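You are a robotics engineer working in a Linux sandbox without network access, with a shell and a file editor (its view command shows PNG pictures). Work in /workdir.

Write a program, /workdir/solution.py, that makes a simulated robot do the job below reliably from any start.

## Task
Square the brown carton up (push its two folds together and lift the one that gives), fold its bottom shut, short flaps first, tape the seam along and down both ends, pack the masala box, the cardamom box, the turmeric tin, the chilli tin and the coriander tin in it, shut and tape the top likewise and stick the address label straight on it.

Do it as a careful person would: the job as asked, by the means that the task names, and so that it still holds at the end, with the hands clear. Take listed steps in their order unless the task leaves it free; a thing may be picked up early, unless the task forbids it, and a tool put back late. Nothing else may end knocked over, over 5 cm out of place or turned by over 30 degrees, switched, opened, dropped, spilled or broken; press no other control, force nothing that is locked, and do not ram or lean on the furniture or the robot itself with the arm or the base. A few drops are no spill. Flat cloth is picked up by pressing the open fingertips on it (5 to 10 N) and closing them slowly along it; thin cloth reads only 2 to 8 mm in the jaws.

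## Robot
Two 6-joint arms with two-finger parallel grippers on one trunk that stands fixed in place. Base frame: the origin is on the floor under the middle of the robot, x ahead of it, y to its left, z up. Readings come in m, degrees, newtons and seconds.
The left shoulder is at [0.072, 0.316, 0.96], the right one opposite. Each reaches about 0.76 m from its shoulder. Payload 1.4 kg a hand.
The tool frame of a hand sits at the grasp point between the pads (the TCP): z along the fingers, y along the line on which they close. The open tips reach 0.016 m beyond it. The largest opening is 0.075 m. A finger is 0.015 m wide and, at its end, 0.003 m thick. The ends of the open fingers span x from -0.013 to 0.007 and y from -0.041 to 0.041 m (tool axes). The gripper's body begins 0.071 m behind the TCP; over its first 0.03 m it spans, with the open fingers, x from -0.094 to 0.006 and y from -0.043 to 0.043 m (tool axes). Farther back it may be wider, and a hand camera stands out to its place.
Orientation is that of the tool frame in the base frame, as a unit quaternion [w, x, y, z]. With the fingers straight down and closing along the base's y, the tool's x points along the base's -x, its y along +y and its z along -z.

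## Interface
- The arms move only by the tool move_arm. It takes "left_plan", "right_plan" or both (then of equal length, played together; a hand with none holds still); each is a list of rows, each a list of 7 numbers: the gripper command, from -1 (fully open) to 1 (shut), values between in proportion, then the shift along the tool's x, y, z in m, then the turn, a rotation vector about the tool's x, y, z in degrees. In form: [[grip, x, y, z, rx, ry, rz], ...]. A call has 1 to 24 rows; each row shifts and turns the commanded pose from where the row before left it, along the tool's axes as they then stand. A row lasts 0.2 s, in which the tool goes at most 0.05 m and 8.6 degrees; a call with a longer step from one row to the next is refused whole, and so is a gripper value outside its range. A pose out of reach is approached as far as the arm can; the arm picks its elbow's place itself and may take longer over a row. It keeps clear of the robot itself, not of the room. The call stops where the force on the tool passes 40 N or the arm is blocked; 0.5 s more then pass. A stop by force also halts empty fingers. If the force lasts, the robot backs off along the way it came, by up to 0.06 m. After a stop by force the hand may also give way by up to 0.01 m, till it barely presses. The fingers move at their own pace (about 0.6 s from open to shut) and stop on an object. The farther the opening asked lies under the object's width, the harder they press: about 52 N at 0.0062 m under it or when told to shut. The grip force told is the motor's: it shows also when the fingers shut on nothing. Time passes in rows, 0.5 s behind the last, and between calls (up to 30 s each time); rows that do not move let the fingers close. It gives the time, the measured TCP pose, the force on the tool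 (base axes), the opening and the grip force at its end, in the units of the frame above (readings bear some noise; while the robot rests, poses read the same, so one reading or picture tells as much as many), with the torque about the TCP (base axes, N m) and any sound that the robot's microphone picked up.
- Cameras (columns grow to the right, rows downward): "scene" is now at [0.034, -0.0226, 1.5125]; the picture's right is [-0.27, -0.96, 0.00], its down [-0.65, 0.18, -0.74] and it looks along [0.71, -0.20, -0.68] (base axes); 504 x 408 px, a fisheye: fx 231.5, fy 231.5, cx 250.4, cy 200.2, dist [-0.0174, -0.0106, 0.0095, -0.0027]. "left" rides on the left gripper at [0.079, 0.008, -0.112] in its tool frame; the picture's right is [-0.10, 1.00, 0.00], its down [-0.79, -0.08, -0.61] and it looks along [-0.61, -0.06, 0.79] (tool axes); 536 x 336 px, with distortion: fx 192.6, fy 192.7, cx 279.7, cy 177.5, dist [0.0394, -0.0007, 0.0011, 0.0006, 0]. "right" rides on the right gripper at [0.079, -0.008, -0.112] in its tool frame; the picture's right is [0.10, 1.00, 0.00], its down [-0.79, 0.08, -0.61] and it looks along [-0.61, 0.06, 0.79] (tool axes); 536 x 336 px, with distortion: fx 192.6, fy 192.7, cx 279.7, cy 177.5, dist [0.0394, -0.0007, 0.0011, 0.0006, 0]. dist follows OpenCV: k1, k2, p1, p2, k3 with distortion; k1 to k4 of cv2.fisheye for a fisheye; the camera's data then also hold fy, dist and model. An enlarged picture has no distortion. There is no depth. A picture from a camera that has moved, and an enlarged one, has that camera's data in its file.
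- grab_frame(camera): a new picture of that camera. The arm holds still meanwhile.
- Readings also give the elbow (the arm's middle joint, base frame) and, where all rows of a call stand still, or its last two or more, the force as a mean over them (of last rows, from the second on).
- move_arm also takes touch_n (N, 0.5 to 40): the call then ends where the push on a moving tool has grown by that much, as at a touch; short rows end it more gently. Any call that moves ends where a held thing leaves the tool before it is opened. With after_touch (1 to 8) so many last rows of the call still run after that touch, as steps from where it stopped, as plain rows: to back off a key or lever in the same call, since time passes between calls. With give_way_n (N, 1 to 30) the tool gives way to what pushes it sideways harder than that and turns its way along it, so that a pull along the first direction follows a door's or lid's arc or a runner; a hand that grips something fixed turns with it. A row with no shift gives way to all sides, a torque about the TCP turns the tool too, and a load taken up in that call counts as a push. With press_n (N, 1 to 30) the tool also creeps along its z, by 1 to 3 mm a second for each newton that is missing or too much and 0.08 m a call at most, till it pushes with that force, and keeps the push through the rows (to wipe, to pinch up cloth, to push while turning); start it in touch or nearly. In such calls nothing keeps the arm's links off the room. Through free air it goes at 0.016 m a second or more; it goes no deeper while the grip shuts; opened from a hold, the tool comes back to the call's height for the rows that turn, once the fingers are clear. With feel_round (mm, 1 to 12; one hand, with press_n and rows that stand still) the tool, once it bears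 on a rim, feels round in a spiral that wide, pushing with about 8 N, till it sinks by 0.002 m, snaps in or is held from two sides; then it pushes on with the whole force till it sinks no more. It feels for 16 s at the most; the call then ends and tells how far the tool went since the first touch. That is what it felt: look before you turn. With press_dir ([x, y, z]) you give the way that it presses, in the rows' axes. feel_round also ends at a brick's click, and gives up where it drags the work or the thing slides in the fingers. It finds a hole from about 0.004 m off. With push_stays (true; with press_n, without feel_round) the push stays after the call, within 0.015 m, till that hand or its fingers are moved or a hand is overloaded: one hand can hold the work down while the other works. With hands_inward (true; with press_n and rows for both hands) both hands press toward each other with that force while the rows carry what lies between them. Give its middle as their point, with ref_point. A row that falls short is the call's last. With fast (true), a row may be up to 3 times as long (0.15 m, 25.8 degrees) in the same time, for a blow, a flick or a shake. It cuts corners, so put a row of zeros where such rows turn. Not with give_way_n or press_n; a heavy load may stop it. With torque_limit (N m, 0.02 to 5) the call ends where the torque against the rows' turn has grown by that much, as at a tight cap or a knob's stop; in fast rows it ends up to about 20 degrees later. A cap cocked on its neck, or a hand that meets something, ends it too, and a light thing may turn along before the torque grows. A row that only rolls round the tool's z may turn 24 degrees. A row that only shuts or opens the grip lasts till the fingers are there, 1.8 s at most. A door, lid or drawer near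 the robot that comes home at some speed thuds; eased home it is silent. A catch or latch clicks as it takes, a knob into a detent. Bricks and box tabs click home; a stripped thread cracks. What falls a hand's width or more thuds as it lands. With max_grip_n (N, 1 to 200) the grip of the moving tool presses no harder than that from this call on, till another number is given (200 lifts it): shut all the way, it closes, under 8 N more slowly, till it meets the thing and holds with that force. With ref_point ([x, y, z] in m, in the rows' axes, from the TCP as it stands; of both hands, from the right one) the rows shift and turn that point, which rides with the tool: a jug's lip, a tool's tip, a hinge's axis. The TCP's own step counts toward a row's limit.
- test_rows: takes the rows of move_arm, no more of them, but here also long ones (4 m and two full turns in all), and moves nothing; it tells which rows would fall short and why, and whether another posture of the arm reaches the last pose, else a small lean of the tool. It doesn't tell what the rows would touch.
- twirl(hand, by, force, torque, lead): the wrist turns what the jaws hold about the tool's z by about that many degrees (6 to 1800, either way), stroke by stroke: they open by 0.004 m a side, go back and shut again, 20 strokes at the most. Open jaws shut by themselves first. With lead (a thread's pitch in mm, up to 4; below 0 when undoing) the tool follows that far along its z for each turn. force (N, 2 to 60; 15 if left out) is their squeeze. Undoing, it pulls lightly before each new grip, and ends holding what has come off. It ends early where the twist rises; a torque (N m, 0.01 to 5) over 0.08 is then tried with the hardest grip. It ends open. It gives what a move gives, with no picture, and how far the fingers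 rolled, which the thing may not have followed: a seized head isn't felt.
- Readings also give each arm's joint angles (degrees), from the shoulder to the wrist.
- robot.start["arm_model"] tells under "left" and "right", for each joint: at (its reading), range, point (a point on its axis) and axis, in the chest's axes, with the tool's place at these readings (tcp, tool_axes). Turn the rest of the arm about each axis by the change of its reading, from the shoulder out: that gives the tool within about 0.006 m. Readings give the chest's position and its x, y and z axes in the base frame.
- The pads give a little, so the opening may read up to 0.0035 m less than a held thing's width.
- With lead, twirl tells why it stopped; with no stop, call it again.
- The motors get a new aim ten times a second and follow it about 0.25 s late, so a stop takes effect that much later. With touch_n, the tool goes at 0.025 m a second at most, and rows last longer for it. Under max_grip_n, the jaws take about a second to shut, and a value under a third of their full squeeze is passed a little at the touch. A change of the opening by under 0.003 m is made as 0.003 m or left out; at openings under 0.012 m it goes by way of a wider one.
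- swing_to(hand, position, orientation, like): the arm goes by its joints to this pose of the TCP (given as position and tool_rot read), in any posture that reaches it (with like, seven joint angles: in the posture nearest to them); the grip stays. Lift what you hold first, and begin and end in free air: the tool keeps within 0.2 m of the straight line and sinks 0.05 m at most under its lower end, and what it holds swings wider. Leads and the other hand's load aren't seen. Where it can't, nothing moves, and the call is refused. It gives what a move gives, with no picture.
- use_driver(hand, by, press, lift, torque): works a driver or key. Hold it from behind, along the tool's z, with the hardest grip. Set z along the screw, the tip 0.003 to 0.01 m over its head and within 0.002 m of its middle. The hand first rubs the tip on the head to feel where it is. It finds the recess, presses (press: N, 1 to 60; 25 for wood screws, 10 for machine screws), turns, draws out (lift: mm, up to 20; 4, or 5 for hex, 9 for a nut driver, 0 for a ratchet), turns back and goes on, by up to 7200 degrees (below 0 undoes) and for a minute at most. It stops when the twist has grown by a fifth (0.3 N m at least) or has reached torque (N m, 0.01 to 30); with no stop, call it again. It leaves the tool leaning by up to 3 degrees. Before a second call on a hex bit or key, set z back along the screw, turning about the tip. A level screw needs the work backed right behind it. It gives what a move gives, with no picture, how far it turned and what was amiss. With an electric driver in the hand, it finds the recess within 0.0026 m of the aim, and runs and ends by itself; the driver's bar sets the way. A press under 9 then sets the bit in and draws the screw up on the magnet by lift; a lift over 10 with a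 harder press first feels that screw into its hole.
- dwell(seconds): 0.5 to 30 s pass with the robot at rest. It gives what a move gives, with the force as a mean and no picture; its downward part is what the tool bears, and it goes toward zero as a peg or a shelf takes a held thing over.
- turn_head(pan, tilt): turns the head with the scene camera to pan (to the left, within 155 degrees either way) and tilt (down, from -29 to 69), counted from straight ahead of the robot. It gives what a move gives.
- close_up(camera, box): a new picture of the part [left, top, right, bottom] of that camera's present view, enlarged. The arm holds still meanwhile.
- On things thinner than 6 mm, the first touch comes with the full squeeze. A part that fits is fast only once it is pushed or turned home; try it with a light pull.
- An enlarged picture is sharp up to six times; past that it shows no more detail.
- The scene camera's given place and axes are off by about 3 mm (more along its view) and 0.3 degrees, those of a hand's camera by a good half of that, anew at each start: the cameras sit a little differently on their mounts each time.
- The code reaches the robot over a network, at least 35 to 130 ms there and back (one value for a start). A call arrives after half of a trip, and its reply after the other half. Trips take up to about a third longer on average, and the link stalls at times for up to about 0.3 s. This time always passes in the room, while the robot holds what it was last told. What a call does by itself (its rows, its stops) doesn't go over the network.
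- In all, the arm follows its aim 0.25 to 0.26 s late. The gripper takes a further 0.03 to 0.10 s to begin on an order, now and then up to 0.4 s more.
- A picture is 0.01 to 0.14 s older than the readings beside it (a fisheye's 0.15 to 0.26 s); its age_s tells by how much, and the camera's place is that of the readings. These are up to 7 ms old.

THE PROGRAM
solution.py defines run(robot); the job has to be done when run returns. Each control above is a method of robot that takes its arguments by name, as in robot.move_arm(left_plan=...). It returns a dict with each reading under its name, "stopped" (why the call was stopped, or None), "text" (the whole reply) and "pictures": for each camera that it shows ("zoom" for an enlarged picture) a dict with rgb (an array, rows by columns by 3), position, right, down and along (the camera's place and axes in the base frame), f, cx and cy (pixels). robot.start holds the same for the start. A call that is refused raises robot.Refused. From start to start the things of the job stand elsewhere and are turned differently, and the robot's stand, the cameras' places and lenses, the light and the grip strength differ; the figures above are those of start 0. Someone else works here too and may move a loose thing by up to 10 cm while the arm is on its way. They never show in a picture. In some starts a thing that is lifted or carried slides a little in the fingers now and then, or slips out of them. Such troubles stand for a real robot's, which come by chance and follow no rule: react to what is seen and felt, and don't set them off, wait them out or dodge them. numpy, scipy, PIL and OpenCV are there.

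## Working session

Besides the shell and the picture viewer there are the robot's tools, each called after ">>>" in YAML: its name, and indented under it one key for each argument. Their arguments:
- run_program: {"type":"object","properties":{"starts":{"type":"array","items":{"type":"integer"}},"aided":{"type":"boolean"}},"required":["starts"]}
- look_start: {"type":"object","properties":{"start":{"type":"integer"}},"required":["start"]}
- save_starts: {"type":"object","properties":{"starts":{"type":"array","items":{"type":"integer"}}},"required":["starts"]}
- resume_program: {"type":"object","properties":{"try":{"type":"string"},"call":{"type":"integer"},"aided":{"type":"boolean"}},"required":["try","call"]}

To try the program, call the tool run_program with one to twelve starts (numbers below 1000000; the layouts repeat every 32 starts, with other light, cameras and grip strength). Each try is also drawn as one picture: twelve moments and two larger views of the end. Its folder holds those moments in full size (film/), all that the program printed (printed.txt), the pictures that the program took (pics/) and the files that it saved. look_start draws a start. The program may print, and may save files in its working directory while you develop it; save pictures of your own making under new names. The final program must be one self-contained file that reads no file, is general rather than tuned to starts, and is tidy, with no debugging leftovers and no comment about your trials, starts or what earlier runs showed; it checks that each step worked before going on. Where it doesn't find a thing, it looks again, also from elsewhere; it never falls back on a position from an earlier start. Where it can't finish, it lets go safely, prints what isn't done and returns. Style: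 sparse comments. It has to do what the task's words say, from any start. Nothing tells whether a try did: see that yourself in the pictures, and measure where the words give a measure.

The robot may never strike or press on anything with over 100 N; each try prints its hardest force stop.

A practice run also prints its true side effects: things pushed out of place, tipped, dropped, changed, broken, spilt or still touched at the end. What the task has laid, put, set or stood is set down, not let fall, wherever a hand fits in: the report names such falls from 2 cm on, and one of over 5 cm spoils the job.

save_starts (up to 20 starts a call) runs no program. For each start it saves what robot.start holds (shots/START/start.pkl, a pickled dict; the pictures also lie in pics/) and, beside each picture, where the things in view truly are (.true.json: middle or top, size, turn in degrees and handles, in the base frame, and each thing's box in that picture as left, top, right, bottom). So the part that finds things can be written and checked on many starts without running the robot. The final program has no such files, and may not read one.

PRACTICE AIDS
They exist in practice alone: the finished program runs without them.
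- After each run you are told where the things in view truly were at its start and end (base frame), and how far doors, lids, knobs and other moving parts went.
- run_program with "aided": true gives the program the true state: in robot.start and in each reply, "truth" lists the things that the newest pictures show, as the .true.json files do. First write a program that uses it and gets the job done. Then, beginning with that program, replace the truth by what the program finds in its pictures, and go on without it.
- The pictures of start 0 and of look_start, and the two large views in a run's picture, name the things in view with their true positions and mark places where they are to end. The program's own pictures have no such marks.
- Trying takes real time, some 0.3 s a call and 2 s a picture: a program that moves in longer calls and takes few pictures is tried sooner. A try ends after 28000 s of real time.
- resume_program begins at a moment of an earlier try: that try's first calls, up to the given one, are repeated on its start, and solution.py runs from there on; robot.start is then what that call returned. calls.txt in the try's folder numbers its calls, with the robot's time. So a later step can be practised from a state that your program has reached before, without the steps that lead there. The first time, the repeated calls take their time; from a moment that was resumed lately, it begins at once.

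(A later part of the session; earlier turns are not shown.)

```bash
cd /workdir/dev; ls; wc -l base.py see.py job.py dbg.py e1.py; cat mk.sh; cat e1.py; cat dbg.py
```

```text
base.py
dbg.py
e1.py
e2.py
job.py
lay.py
mk.sh
off.py
offjob.py
offsee.py
old
see.py
t24.py
t25.py
t26.py
t27.py
t28.py
  389 base.py
  253 see.py
  696 job.py
  102 dbg.py
    2 e1.py
 1442 total
#!/bin/bash
cd /workdir/dev; cat base.py see.py job.py dbg.py "$@" > /workdir/solution.py; python3 -m py_compile /workdir/solution.py; python3 -m pyflakes /workdir/solution.py 2>/dev/null
def run(robot):
    stages(Folder(robot), ['survey', 'square', 'park_gun', 'stand_tube', 'true_tube', 'crease_flaps', 'shut_flaps'])

# ---- development helpers ----
from PIL import Image
import pickle, time, glob, copy, sys
np.set_printoptions(precision=4, suppress=True, linewidth=200)
NPIC = [0]
def shot(b, v, reply=None):
    NPIC[0] += 1
    f = sys._getframe(2); names = []
    while f and len(names) < 1:
        if f.f_code.co_name not in ('search', 'find', '<lambda>', 'look', 'glance'): names.append(f.f_code.co_name)
        f = f.f_back
    name = 'p%03d_%s' % (NPIC[0], names[0])
    Image.fromarray(v.rgb).save(name + '.png')
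    if reply and reply.get('truth'): b.last['truth'] = reply['truth']
    d = {k: getattr(v, k) for k in ('o', 'R', 'K', 'fisheye', 'dist', 'blue')}
    d.update(truth=reply and reply.get('truth'), q=(b.L.q, b.R.q), gap=(b.L.gap, b.R.gap), free=np.packbits(v.free > 0))
    pickle.dump(d, open(name + '.pkl', 'wb'))
def st(b, tag, *arms):
    for a in arms or (b.L, b.R):
        print('  ', tag, a.name[0], 't%.0f' % b.last['t'], a.p.round(3), 'e', (1000 * (a.p - a.cp)).round().astype(int), 'F', a.force.round().astype(int), 'gap %.1f' % (1000 * a.gap))
def tr(b, *keys):
    out = []
    for t in b.last.get('truth') or []:
        n = t['name'].replace('brown carton ', '')
        if 'now' in t and 'now' in keys: out.append('%s=%.0f' % (''.join(w[0] for w in n.split()), t['now']))
        elif t['name'] in keys: out.append('%s %s %s tilt %s' % (n, t.get('centre', t.get('top')), t.get('yaw'), t.get('tilt')))
    print('   truth:', ' '.join(sorted(out)))
def thing(b, name):
    for t in b.last.get('truth') or []:
        if t['name'] == name: return t
def err(b, name, pose):
    t = thing(b, name if name not in ('flat', 'tube', 'box') else 'brown carton'); more = ''
    if not t: return print('seen', name, np.round(pose, 3)) if 'gun' not in name else None
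    c, yaw = np.array(t['centre']), t['yaw']
    if name in ('flat', 'tube'):
        yaw += 90; c = c - 0.075 * yawed(yaw) @ Y
        w = thing(b, 'brown carton left wall') or thing(b, 'brown carton right wall'); more = w and w['now']
    if name == 'address label': yaw += 90
    if name == 'box':
        d = min((s * 0.0765 * yawed(yaw - pose[3]) @ Y for s in (1, -1)), key=lambda d: np.linalg.norm((c + d)[:2] - pose[:2])); c = c + d; more = t['tilt']
    e = (1000 * (pose[:2] - c[:2])).round()
    if name not in ('box', 'tube', 'flat'):
        if np.abs(e).max() < 5.5 and ('tin' in name or abs(wrap(pose[2] - yaw, 180)) < 6): return
    print('seen', name, np.round(pose, 3), 'err', e, round(wrap(pose[2] - yaw, 180), 1), more)
_take = Body.take
_KNOWN = ('stopped', 'text', 'truth', 'pictures', 'chest', 'head pan', '_position', '_tool_rot', '_contact_force', '_mean force', '_wrist_torque', '_finger_gap', '_gripper_force', '_joint angles', '_elbow', 'joints allow', 'stops so far')
def _logtake(self, r):
    for k in r:
        if k != 't' and not any(s in k for s in _KNOWN): print('   [t=%s] %s: %s' % (r.get('t'), k, r[k]))
    if r.get('stopped'): print('   [t=%s] STOP %s' % (r.get('t'), r['stopped'].split(';')[0].split('(the read')[0]))
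    return _take(self, r)
Body.take = _logtake
_route = Body.route
def _logroute(self, arm, goal, gap, **k):
    way = _route(self, arm, goal, gap, **k)
    Q = np.vstack([np.linspace(a, b, 2 + int(np.abs(b - a).max() / 0.07)) for a, b in zip(way, way[1:])])
    r = self.room(arm, Q, gap)
    if r.min() < min(r[0], r[-1], 0.015) - 0.006 or r[-1] < -0.004: print('   TIGHT route', arm.name, r[[0, r.argmin(), -1]].round(3), sys._getframe(2).f_code.co_name)
    return way
Body.route = _logroute
class Counted:
    def __init__(self, robot): self.__dict__.update(real=robot, n=0)
    def __getattr__(self, k):
        v = getattr(self.real, k)
        if k in ('start', 'Refused'): return v
        def call(*a, **kw):
            self.n += 1
            return v(*a, **kw)
        return call
def _key(b): return np.r_[b.last['t'] * 0.002, b.L.p, b.R.p]
def mark(b, name):
    b.go(b.R)
    d = {k: v for k, v in b.__dict__.items() if k not in ('robot', 'L', 'R', 'last', 'whole', 'box')}
    d['whole'] = {k: getattr(b.whole, k) for k in ('o', 'R', 'K', 'fisheye', 'dist', 'blue', 'rgb')}
    if getattr(b, 'box', None): d['box'] = (*b.box.c[:2], b.box.yaw, b.box.c[2])
    arms = [{k: getattr(x, k) for k in ('cp', 'cR', 'sent', 'trim', 'twist', 'grip', 'load', 'source')} for x in (b.L, b.R)]
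    pickle.dump((_key(b), name, d, arms, b.robot.n), open('mark_%03d_%s.pkl' % (b.robot.n, name), 'wb'))
    print('== %s @%d t=%.0f cpu=%.0f' % (name, b.robot.n, b.last['t'], time.process_time()))
def resume(b):
    b.robot = Counted(b.robot)
    if b.last['t'] < 0.5: return None
    best = min(((np.abs(m[0] - _key(b)).sum(), i, m) for i, m in enumerate(pickle.load(open(f, 'rb')) for f in sorted(glob.glob('/workdir/runs/*/mark_*.pkl'))[::-1][:500])), key=lambda k: (round(k[0], 3), k[1]))
    _, name, d, arms, b.robot.n = best[2]
    w = Picture.__new__(Picture); w.__dict__.update(d['whole']); d['whole'] = w
    if 'box' in d: d['box'] = Box(*d['box'])
    b.__dict__.update(d)
    for x, s in zip((b.L, b.R), arms): x.__dict__.update(s)
    print('resumed after', name, round(best[0], 4))
    return name
import builtins
LOG = open('log.txt', 'w')
def print(*a, **k):
    builtins.print(*a, file=LOG, flush=True)
def stages(b, names, last=None):
    done = resume(b)
    for name in names[names.index(done) + 1 if done else 0:]:
        try: getattr(b, name)()
        except (Failed, Upset) as e:
            builtins.print('FAILED', name, e); print('FAILED', name, e); b.look(vec(0.42, 0, 0.8), 110); tr(b, 'now', 'brown carton'); return
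        mark(b, name)
        if name == last: return
```

```bash
cd /workdir/dev; cat base.py
```

```text
from contextlib import suppress
from functools import lru_cache

import numpy as np
import cv2
from scipy.spatial.transform import Rotation as Rot
from scipy.optimize import least_squares

TABLE = 0.74
X, Y, Z = np.eye(3)
SWEEP = np.array([1.0, 1.0, 0.8, 0.5, 0.5, 0.3])
STIFFNESS = np.array([350.0, 350.0, 350.0, 10.0, 11.0, 10.0])


def vec(*a):
    return np.array(a, float)


def unit(v):
    v = np.asarray(v, float)
    return v / np.linalg.norm(v)


def rot(axis, deg):
    return Rot.from_rotvec(unit(axis) * np.radians(deg)).as_matrix()


def turn_between(Ra, Rb):
    return Rot.from_matrix(Ra.T @ Rb).as_rotvec(degrees=True)


def tool(z, x):
    """Tool frame with the fingers along z and the camera on the side of x."""
    z = unit(z)
    x = unit(np.asarray(x, float) - z * np.dot(x, z))
    return np.column_stack([x, np.cross(z, x), z])


def down(yaw=0.0):
    return rot(Z, yaw) @ tool(-Z, -X)


def wrap(a, period=360.0):
    return (a + period / 2) % period - period / 2


def heading(v):
    return np.degrees(np.arctan2(v[1], v[0]))


def sincos(deg):
    return np.sin(np.radians(deg)), np.cos(np.radians(deg))


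def yawed(deg):
    s, c = sincos(deg)
    return np.array([[c, -s, 0], [s, c, 0], [0, 0, 1.0]])


def lifted(p, z):
    return vec(p[0], p[1], z)


class Chain:
    def __init__(self, model, chest, side):
        used = [0, 1, 3, 4, 5, 6]
        self.side = side
        self.at = np.radians(np.array(model['at'])[used])
        self.limits = np.radians(np.array(model['range'])[used])
        self.points = np.array(model['point'])[used] + chest
        self.axes = np.array([unit(a) for a in np.array(model['axis'])[used]])
        self.cross = [np.cross(np.eye(3), a) for a in self.axes]
        self.tcp = np.array(model['tcp']) + chest
        self.R = Rot.from_matrix(np.array(model['tool_axes']).T).as_matrix()
        self.level = [v[0] for v in self.fk(np.radians([[0, 0, 90, 0, 90, 0]]))]
        self.base = lifted(self.level[2][0], 0)

    def fk(self, Q):
        """Tool positions and orientations, and the joints' points and axes, for rows of joint angles."""
        R, t, P, A = np.tile(np.eye(3), (len(Q), 1, 1)), np.zeros((len(Q), 3)), [], []
        for i in range(6):
            P.append(R @ self.points[i] + t)
            A.append(R @ self.axes[i])
            a, K = (Q[:, i] - self.at[i])[:, None, None], self.cross[i]
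            R = R @ (np.eye(3) + np.sin(a) * K + (1 - np.cos(a)) * (K @ K))
            t = P[-1] - R @ self.points[i]
        return R @ self.tcp + t, R @ self.R, np.stack(P, 1), np.stack(A, 1)

    def ik(self, p, R):
        """Joint angles for one or many poses, and their margin in degrees to the limits (below 0: out of reach)."""
        tcp, flat, (_, shoulder, elbow, knuckle, wrist, _), _ = self.level
        wrist, fore, upper = lifted(wrist, knuckle[2]), knuckle - elbow, elbow[2] - shoulder[2]
        M = R @ flat.T
        w = p + M @ (wrist - tcp) - self.base
        swing = np.arctan2(w[..., 1], w[..., 0])
        c, s = np.cos(swing), np.sin(swing)
        aside = M[..., 1, :] * c[..., None] - M[..., 0, :] * s[..., None]
        pitch = np.arctan2(-M[..., 2, 0], M[..., 0, 0] * c + M[..., 1, 0] * s)
        link, long = wrist[0] - knuckle[0], np.hypot(fore[0], fore[2])
        out = np.hypot(w[..., 0], w[..., 1]) - link * np.cos(pitch) - shoulder[0] + self.base[0]
        up = w[..., 2] + link * np.sin(pitch) - shoulder[2]
        bend = np.arccos(np.clip((out ** 2 + up ** 2 - upper ** 2 - long ** 2) / (2 * upper * long), -1, 1))
        q2 = np.arctan2(out, up) - np.arctan2(long * np.sin(bend), upper + long * np.cos(bend))
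        q3 = bend + np.arctan2(fore[2], fore[0])
        q = np.stack([-self.side * swing, q2, q3, pitch - q2 - q3 + np.pi / 2, np.pi / 2 + self.side * np.arcsin(np.clip(aside[..., 0], -1, 1)),
                      self.side * np.arctan2(aside[..., 2], aside[..., 1])], -1)
        margin = np.minimum(q - self.limits[:, 0], self.limits[:, 1] - q).min(-1)
        return q, np.degrees(np.minimum(margin, 0.5 * bend - 0.12))


class Arm:
    def __init__(self, name, start):
        self.name = name
        self.side = 1 if name == 'left' else -1
        self.chain = Chain(start['arm_model'][name], np.array(start['chest position']), self.side)
        self.let_go()
        self.read(start)
        self.resync()
        self.grip = 1.0 if self.squeeze > 5 else opening(self.gap)

    def read(self, r):
        n = self.name
        w, x, y, z = r[n + '_tool_rot']
        self.p = np.array(r[n + '_position'])
        self.R = Rot.from_quat([x, y, z, w]).as_matrix()
        self.q = np.radians(np.array(r[n + '_joint angles'])[[0, 1, 3, 4, 5, 6]])
        self.force = np.array(r.get(n + '_mean force', r[n + '_contact_force']))
        self.torque = np.array(r[n + '_wrist_torque'])
        self.gap = r[n + '_finger_gap']
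        self.squeeze = r[n + '_gripper_force']

    @property
    def tip(self):
        return self.p + 0.016 * self.R[:, 2]

    def let_go(self):
        self.load, self.source = np.zeros((0, 4)), None

    def resync(self):
        self.cp, self.cR = self.sent = self.p, self.R
        self.trim, self.twist = np.zeros(3), np.eye(3)

    def balls(self, Q, gap, loaded=True):
        """Centres and radii of balls that cover arm, hand and load, for rows of joint angles."""
        p, R, P, _ = self.chain.fk(np.atleast_2d(Q))
        hand = np.vstack([hand_spheres(gap), self.load[:None if loaded else 0]])
        joints = (p + R @ vec(-0.044, 0, -0.185), P[:, 3], P[:, 2], P[:, 1])
        links = [np.linspace(a, b, n, axis=1) for a, b, n in zip(joints, joints[1:], (3, 7, 7))]
        centres = np.concatenate([p[:, None] + hand[:, :3] @ R.transpose(0, 2, 1)] + links, axis=1)
        return centres, np.r_[hand[:, 3], np.full(17, 0.038)]

    def loaded(self, p, R, *pushes):
        """The command under which the soft arm rests at p, R while it exerts each (force, at point)."""
        q = self.chain.ik(p, R)[0][None]
        p0, _, P, A = (v[0] for v in self.chain.fk(q))
        tau = sum(np.cross(A, at - P) @ force for force, at in pushes)
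        p1, R1, _, _ = self.chain.fk(q + tau / STIFFNESS)
        return p + p1[0] - p0, R1[0]

    def margin(self, p, R):
        return self.chain.ik(p, R)[1]

    def leant(self, p, R, margin=5):
        """R with the fingers leant outward as far as the arm needs to reach p."""
        leans = Rot.from_rotvec(np.arange(0, 60, 1.5)[:, None] * unit(np.cross(p - self.chain.base, Z)), degrees=True).as_matrix() @ R
        return leans[np.argmax(self.margin(p, leans) > margin)]


def opening(gap):
    return float(np.clip(1 - 2 * gap / 0.075, -1, 1))


def subdivided(ways, step, turn):
    """Ways of equal length, filled in so that no row of any of them shifts or turns too far."""
    full = [[way[0]] for way in ways]
    for k in range(1, len(ways[0])):
        legs = [(way[k][0] - way[k - 1][0], turn_between(way[k - 1][1], way[k][1])) for way in ways]
        n = max(1, *(int(np.ceil(max(np.linalg.norm(d) / step, np.linalg.norm(r) / turn) - 1e-6)) for d, r in legs))
        for rows, way, (d, r) in zip(full, ways, legs):
            (p, R, _), grip = way[k - 1], way[k][2]
            rows += [(p + d * s, R @ Rot.from_rotvec(r * s, degrees=True).as_matrix(), grip) for s in np.arange(1, n + 1) / n]
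    return full


class Upset(Exception):
    """A step went wrong in a way that another try may mend."""


class Body:
    def __init__(self, robot):
        self.robot = robot
        self.L, self.R = Arm('left', robot.start), Arm('right', robot.start)
        self.last = robot.start
        self.heard = []
        self.blocks = {'table': [(vec(0.7, 0, TABLE - 0.1), np.eye(3), vec(1.0, 2.0, 0.2))],
                       'trunk': [(vec(-0.03, 0, 1.1), np.eye(3), vec(0.1, 0.12, 1.0)), (vec(0.04, 0, 0.875), np.eye(3), vec(0.232, 0.824, 0.03))]}
        self.dice = np.random.default_rng(0)

    def take(self, r):
        if 'left_position' in r:
            self.L.read(r)
            self.R.read(r)
            self.last = r
            self.heard += str(r.get('heard', '')).split(', ')
        return r

    def move(self, paths, step=0.035, turn=7.5, rest=0, strict=True, **options):
        """Plays waypoints (position, orientation, grip) of one or both arms in step. Tells why it stopped, if it did."""
        wanted, ways = {}, []
        for a, way in paths.items():
            wanted[a] = (a.cp, a.cR, a.grip)
            ways.append([(*a.sent, a.grip)])
            for k in range(max(len(w) for w in paths.values())):
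                p, R, g = (old if new is None else new for old, new in zip(wanted[a], (*way[min(k, len(way) - 1)], None, None)))
                wanted[a] = (p, a.leant(p, R, 0), g)
                ways[-1].append((p + a.trim, a.twist @ wanted[a][1], g))
        ways = [[way[0]] + [(p, a.leant(p, R, 0), g) for p, R, g in way[1:]] for a, way in zip(paths, subdivided(ways, step, turn))]
        ways = dict(zip(paths, subdivided(ways, 0.049, 8.5)))
        rows = {a: [[float(v) for v in (g, *(R0.T @ (p - p0)), *turn_between(R0, R))] for (p0, R0, _), (p, R, g) in zip(way, way[1:])]
                + [[float(way[-1][2])] + [0.0] * 6] * rest for a, way in ways.items()}
        total = len(next(iter(rows.values())))
        size = int(np.ceil(total / np.ceil(total / 24)))
        for i in range(0, total, size):
            r = self.take(self.robot.move_arm(**{a.name + '_plan': rows[a][i:i + size] for a in paths}, **options))
            why = r['stopped'] or next((k for k in r if 'out of reach' in k), None)
            if why:
                for a in paths:
                    a.resync()
                    a.grip = rows[a][i][0]
                    if 'left the tool' in why and (a.name + ' hand' in why or len(paths) == 1):
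                        a.let_go()
                if strict or 'left the tool' in why:
                    raise Upset(why)
                return why
        for a in paths:
            a.cp, a.cR, a.grip = np.array(wanted[a][0]), np.array(wanted[a][1]), wanted[a][2]
            a.sent = ways[a][-1][:2]
        return None

    def settle(self, *arms, pose=None, within=0.002):
        """Trims the commands till the soft arms read the wanted poses."""
        for _ in range(3):
            off = {a: pose or (a.cp, a.cR) for a in arms}
            off = {a: (p, R) for a, (p, R) in off.items()
                   if np.linalg.norm(p - a.p) > within or np.linalg.norm(turn_between(a.R, R)) > 1.2}
            if not off:
                return
            for a, (p, R) in off.items():
                a.trim = a.trim + p - a.p
                a.twist = a.twist @ R @ a.R.T
            self.move({a: [(None,)] for a in off}, rest=1)

    def feel(self, poses, way, start=0.008, most=0.014):
        """Moves the hands in small steps along way till each bears on something. Tells how far beyond its pose that is."""
        self.move({a: [(p - start * way, *more)] for a, (p, *more) in poses.items()}, step=0.014)
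        going = list(poses)
        for depth in np.arange(0.005 - start, most + 0.003, 0.005):
            before = {a: a.p for a in going}
            self.move({a: [(poses[a][0] + depth * way,)] for a in going}, rest=1)
            going = [a for a in going if (a.p - before[a]) @ way > 0.0022]
            if not going:
                break
        return {a: (a.p - poses[a][0]) @ way for a in poses}

    def other(self, arm):
        return self.R if arm is self.L else self.L

    def room(self, arm, Q, gap, beside=None, ignore=()):
        """How far the arm stays from the things and from the other arm, for rows of joint angles."""
        c, r = arm.balls(Q, gap)
        blocks = [k for name, ks in self.blocks.items() if name not in ignore for k in ks]
        least = np.min([(outside(c, *k) - r).min(1) for k in blocks], axis=0)
        other = self.other(arm)
        c2, r2 = other.balls(other.q if beside is None else beside, other.gap)
        return np.min([least, apart(c, r, c2, r2), apart(c[:, :-17], r[:-17], c[:, -5:], r[-5:])], axis=0)

    def route(self, arm, goal, gap, wide=0.028):
        """Joint corners of a short way to the goal that keeps off everything known."""
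        ends = np.array([arm.q, goal])
        tight = self.room(arm, ends, gap) - 0.004
        tips = arm.chain.fk(ends)[0]

        def lack(way):
            Q = np.vstack([np.linspace(a, b, 2 + int(np.abs(b - a).max() / 0.07)) for a, b in zip(way, way[1:])])
            near = np.linalg.norm(arm.chain.fk(Q)[0][:, None] - tips, axis=2)
            return (np.minimum(wide, (tight + 0.2 * near).min(1)) - self.room(arm, Q, gap)).max()

        def cost(way):
            return 400 * max(lack(way), 0) + sum(np.linalg.norm((b - a) * SWEEP) for a, b in zip(way, way[1:]))

        if lack(ends) <= 0:
            return ends
        low, high = (arm.chain.limits + vec(0.12, -0.12)).T
        lifts = [np.radians([0, -a, -e, 0, 0, 0]) for a in (0, 10, 25) for e in (0, 15, 30)]
        ways = [np.array([ends[0], *np.clip(ends + d, low, high), ends[1]]) for d in lifts]
        best, way = min(((cost(w), w) for w in ways), key=lambda cw: cw[0])
        for k in range(400):
            if k >= 40 and k % 20 == 0 and lack(way) <= 0.001:
                break
            trial = way.copy()
            moved = self.dice.choice([[1, 0], [0, 1], [1, 1]])[:, None] * self.dice.normal(0, self.dice.choice([0.05, 0.15, 0.4]), 6)
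            trial[1:3] = np.clip(trial[1:3] + moved, low, high)
            c = cost(trial)
            if c < best:
                best, way = c, trial
        return way

    def travel(self, goals, **options):
        """Takes arms through free air to poses (position, orientation and grip, if that changes)."""
        for a, (p, R, *grip) in goals.items():
            R = a.leant(p, R, 0)
            gap = max(a.gap, 0.0375 * (1 - grip[0])) if grip else a.gap
            for last in (False, True):
                way = self.route(a, a.chain.ik(p, R)[0], gap)
                Q = np.vstack([np.linspace(u, v, 2 + int(np.abs(v - u).max() / 0.17))[1:] for u, v in zip(way, way[1:])])
                a.trim, a.twist = np.zeros(3), np.eye(3)
                poses = list(zip(*a.chain.fk(Q)[:2]))[:-1] + [(p, R)]
                why = self.move({a: [(*w, *grip) for w in poses]}, strict=last, **{'step': 0.045, 'turn': 8.4, **options})
                if not why:
                    break
                if 'out of reach' not in why:
                    raise Upset(why)

    def go(self, arm, p=None, R=None, grip=None, **options):
        return self.move({arm: [(p, R, grip)]}, **options)


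class View:
    def __init__(self, pic):
        self.rgb = np.asarray(pic['rgb'])
        self.o = np.array(pic['position'], float)
        self.R = Rot.from_matrix(np.column_stack([pic['right'], pic['down'], pic['along']])).as_matrix()
        self.K = np.array([[pic['f'], 0, pic['cx']], [0, pic.get('fy', pic['f']), pic['cy']], [0, 0, 1.0]])
        self.fisheye = pic.get('model') == 'fisheye'
        self.dist = np.array(pic.get('dist', np.zeros(5)), float)

    def project(self, points):
        c = (np.asarray(points, float) - self.o) @ self.R
        flat = c.reshape(-1, 3)
        k = self.dist
        if self.fisheye:
            r = np.hypot(flat[:, 0], flat[:, 1]) + 1e-12
            t = np.arctan2(r, flat[:, 2])
            s = t * (1 + k[0] * t ** 2 + k[1] * t ** 4 + k[2] * t ** 6 + k[3] * t ** 8) / r
            u, v = flat[:, 0] * s, flat[:, 1] * s
        else:
            x, y = (flat[:, :2] / np.maximum(flat[:, 2:], 1e-3)).T
            r2 = np.minimum(x * x + y * y, 9.0)
            s = 1 + k[0] * r2 + k[1] * r2 ** 2
            u = x * s + 2 * k[2] * x * y + k[3] * (r2 + 2 * x * x)
            v = y * s + k[2] * (r2 + 2 * y * y) + 2 * k[3] * x * y
        uv = np.stack([u * self.K[0, 0] + self.K[0, 2], v * self.K[1, 1] + self.K[1, 2]], -1)
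        return uv.reshape(c.shape[:-1] + (2,))

    def rays(self, uv):
        uv = np.asarray(uv, float)
        undo = cv2.fisheye.undistortPoints if self.fisheye else cv2.undistortPoints
        n = undo(uv.reshape(-1, 1, 2), self.K, self.dist).reshape(-1, 2)
        return (np.c_[n, np.ones(len(n))] @ self.R.T).reshape(uv.shape[:-1] + (3,))

    def on_plane(self, uv, z):
        d = self.rays(uv)
        return self.o + d * (z - self.o[2]) / d[..., 2:]


@lru_cache(64)
def hand_spheres(gap):
    """Rows of x, y, z, radius in the tool frame."""
    s = []
    for z, thick in ((0.013, 0.003), (0.004, 0.006), (-0.008, 0.009), (-0.022, 0.013), (-0.038, 0.019), (-0.055, 0.026)):
        r, back = thick / 2, -0.005 - 1.26 * (0.015 - z)
        for x in np.linspace(0.006 - r, back + r, 2 + int(-back / 0.015)):
            s += [(x, side * (gap / 2 + r), z, r) for side in (-1, 1)]
    s += [(x, y, -0.083, 0.012) for x in np.linspace(-0.085, -0.006, 6) for y in np.linspace(-0.035, 0.035, 5)]
    s += [(-0.044, 0, z, 0.032) for z in (-0.115, -0.14, -0.165)]
    s += [(0.08, 0, -0.125, 0.019), (0.055, 0, -0.13, 0.013), (0.03, 0, -0.13, 0.013), (0.005, 0, -0.13, 0.013)]
    return np.array(s)


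def apart(centres, radii, others, sizes):
    """The least gap between two sets of balls, for each row."""
    d = (centres ** 2).sum(2)[:, :, None] + (others ** 2).sum(2)[:, None] - 2 * centres @ others.transpose(0, 2, 1)
    return (np.sqrt(np.maximum(d, 0)) - radii[:, None] - sizes).min((1, 2))


def outside(points, middle, axes, size):
    """Signed distance of points from a block."""
    d = np.abs((points - middle) @ axes) - np.asarray(size) / 2
    return np.linalg.norm(np.maximum(d, 0), axis=-1) + np.minimum(d.max(-1), 0)
```

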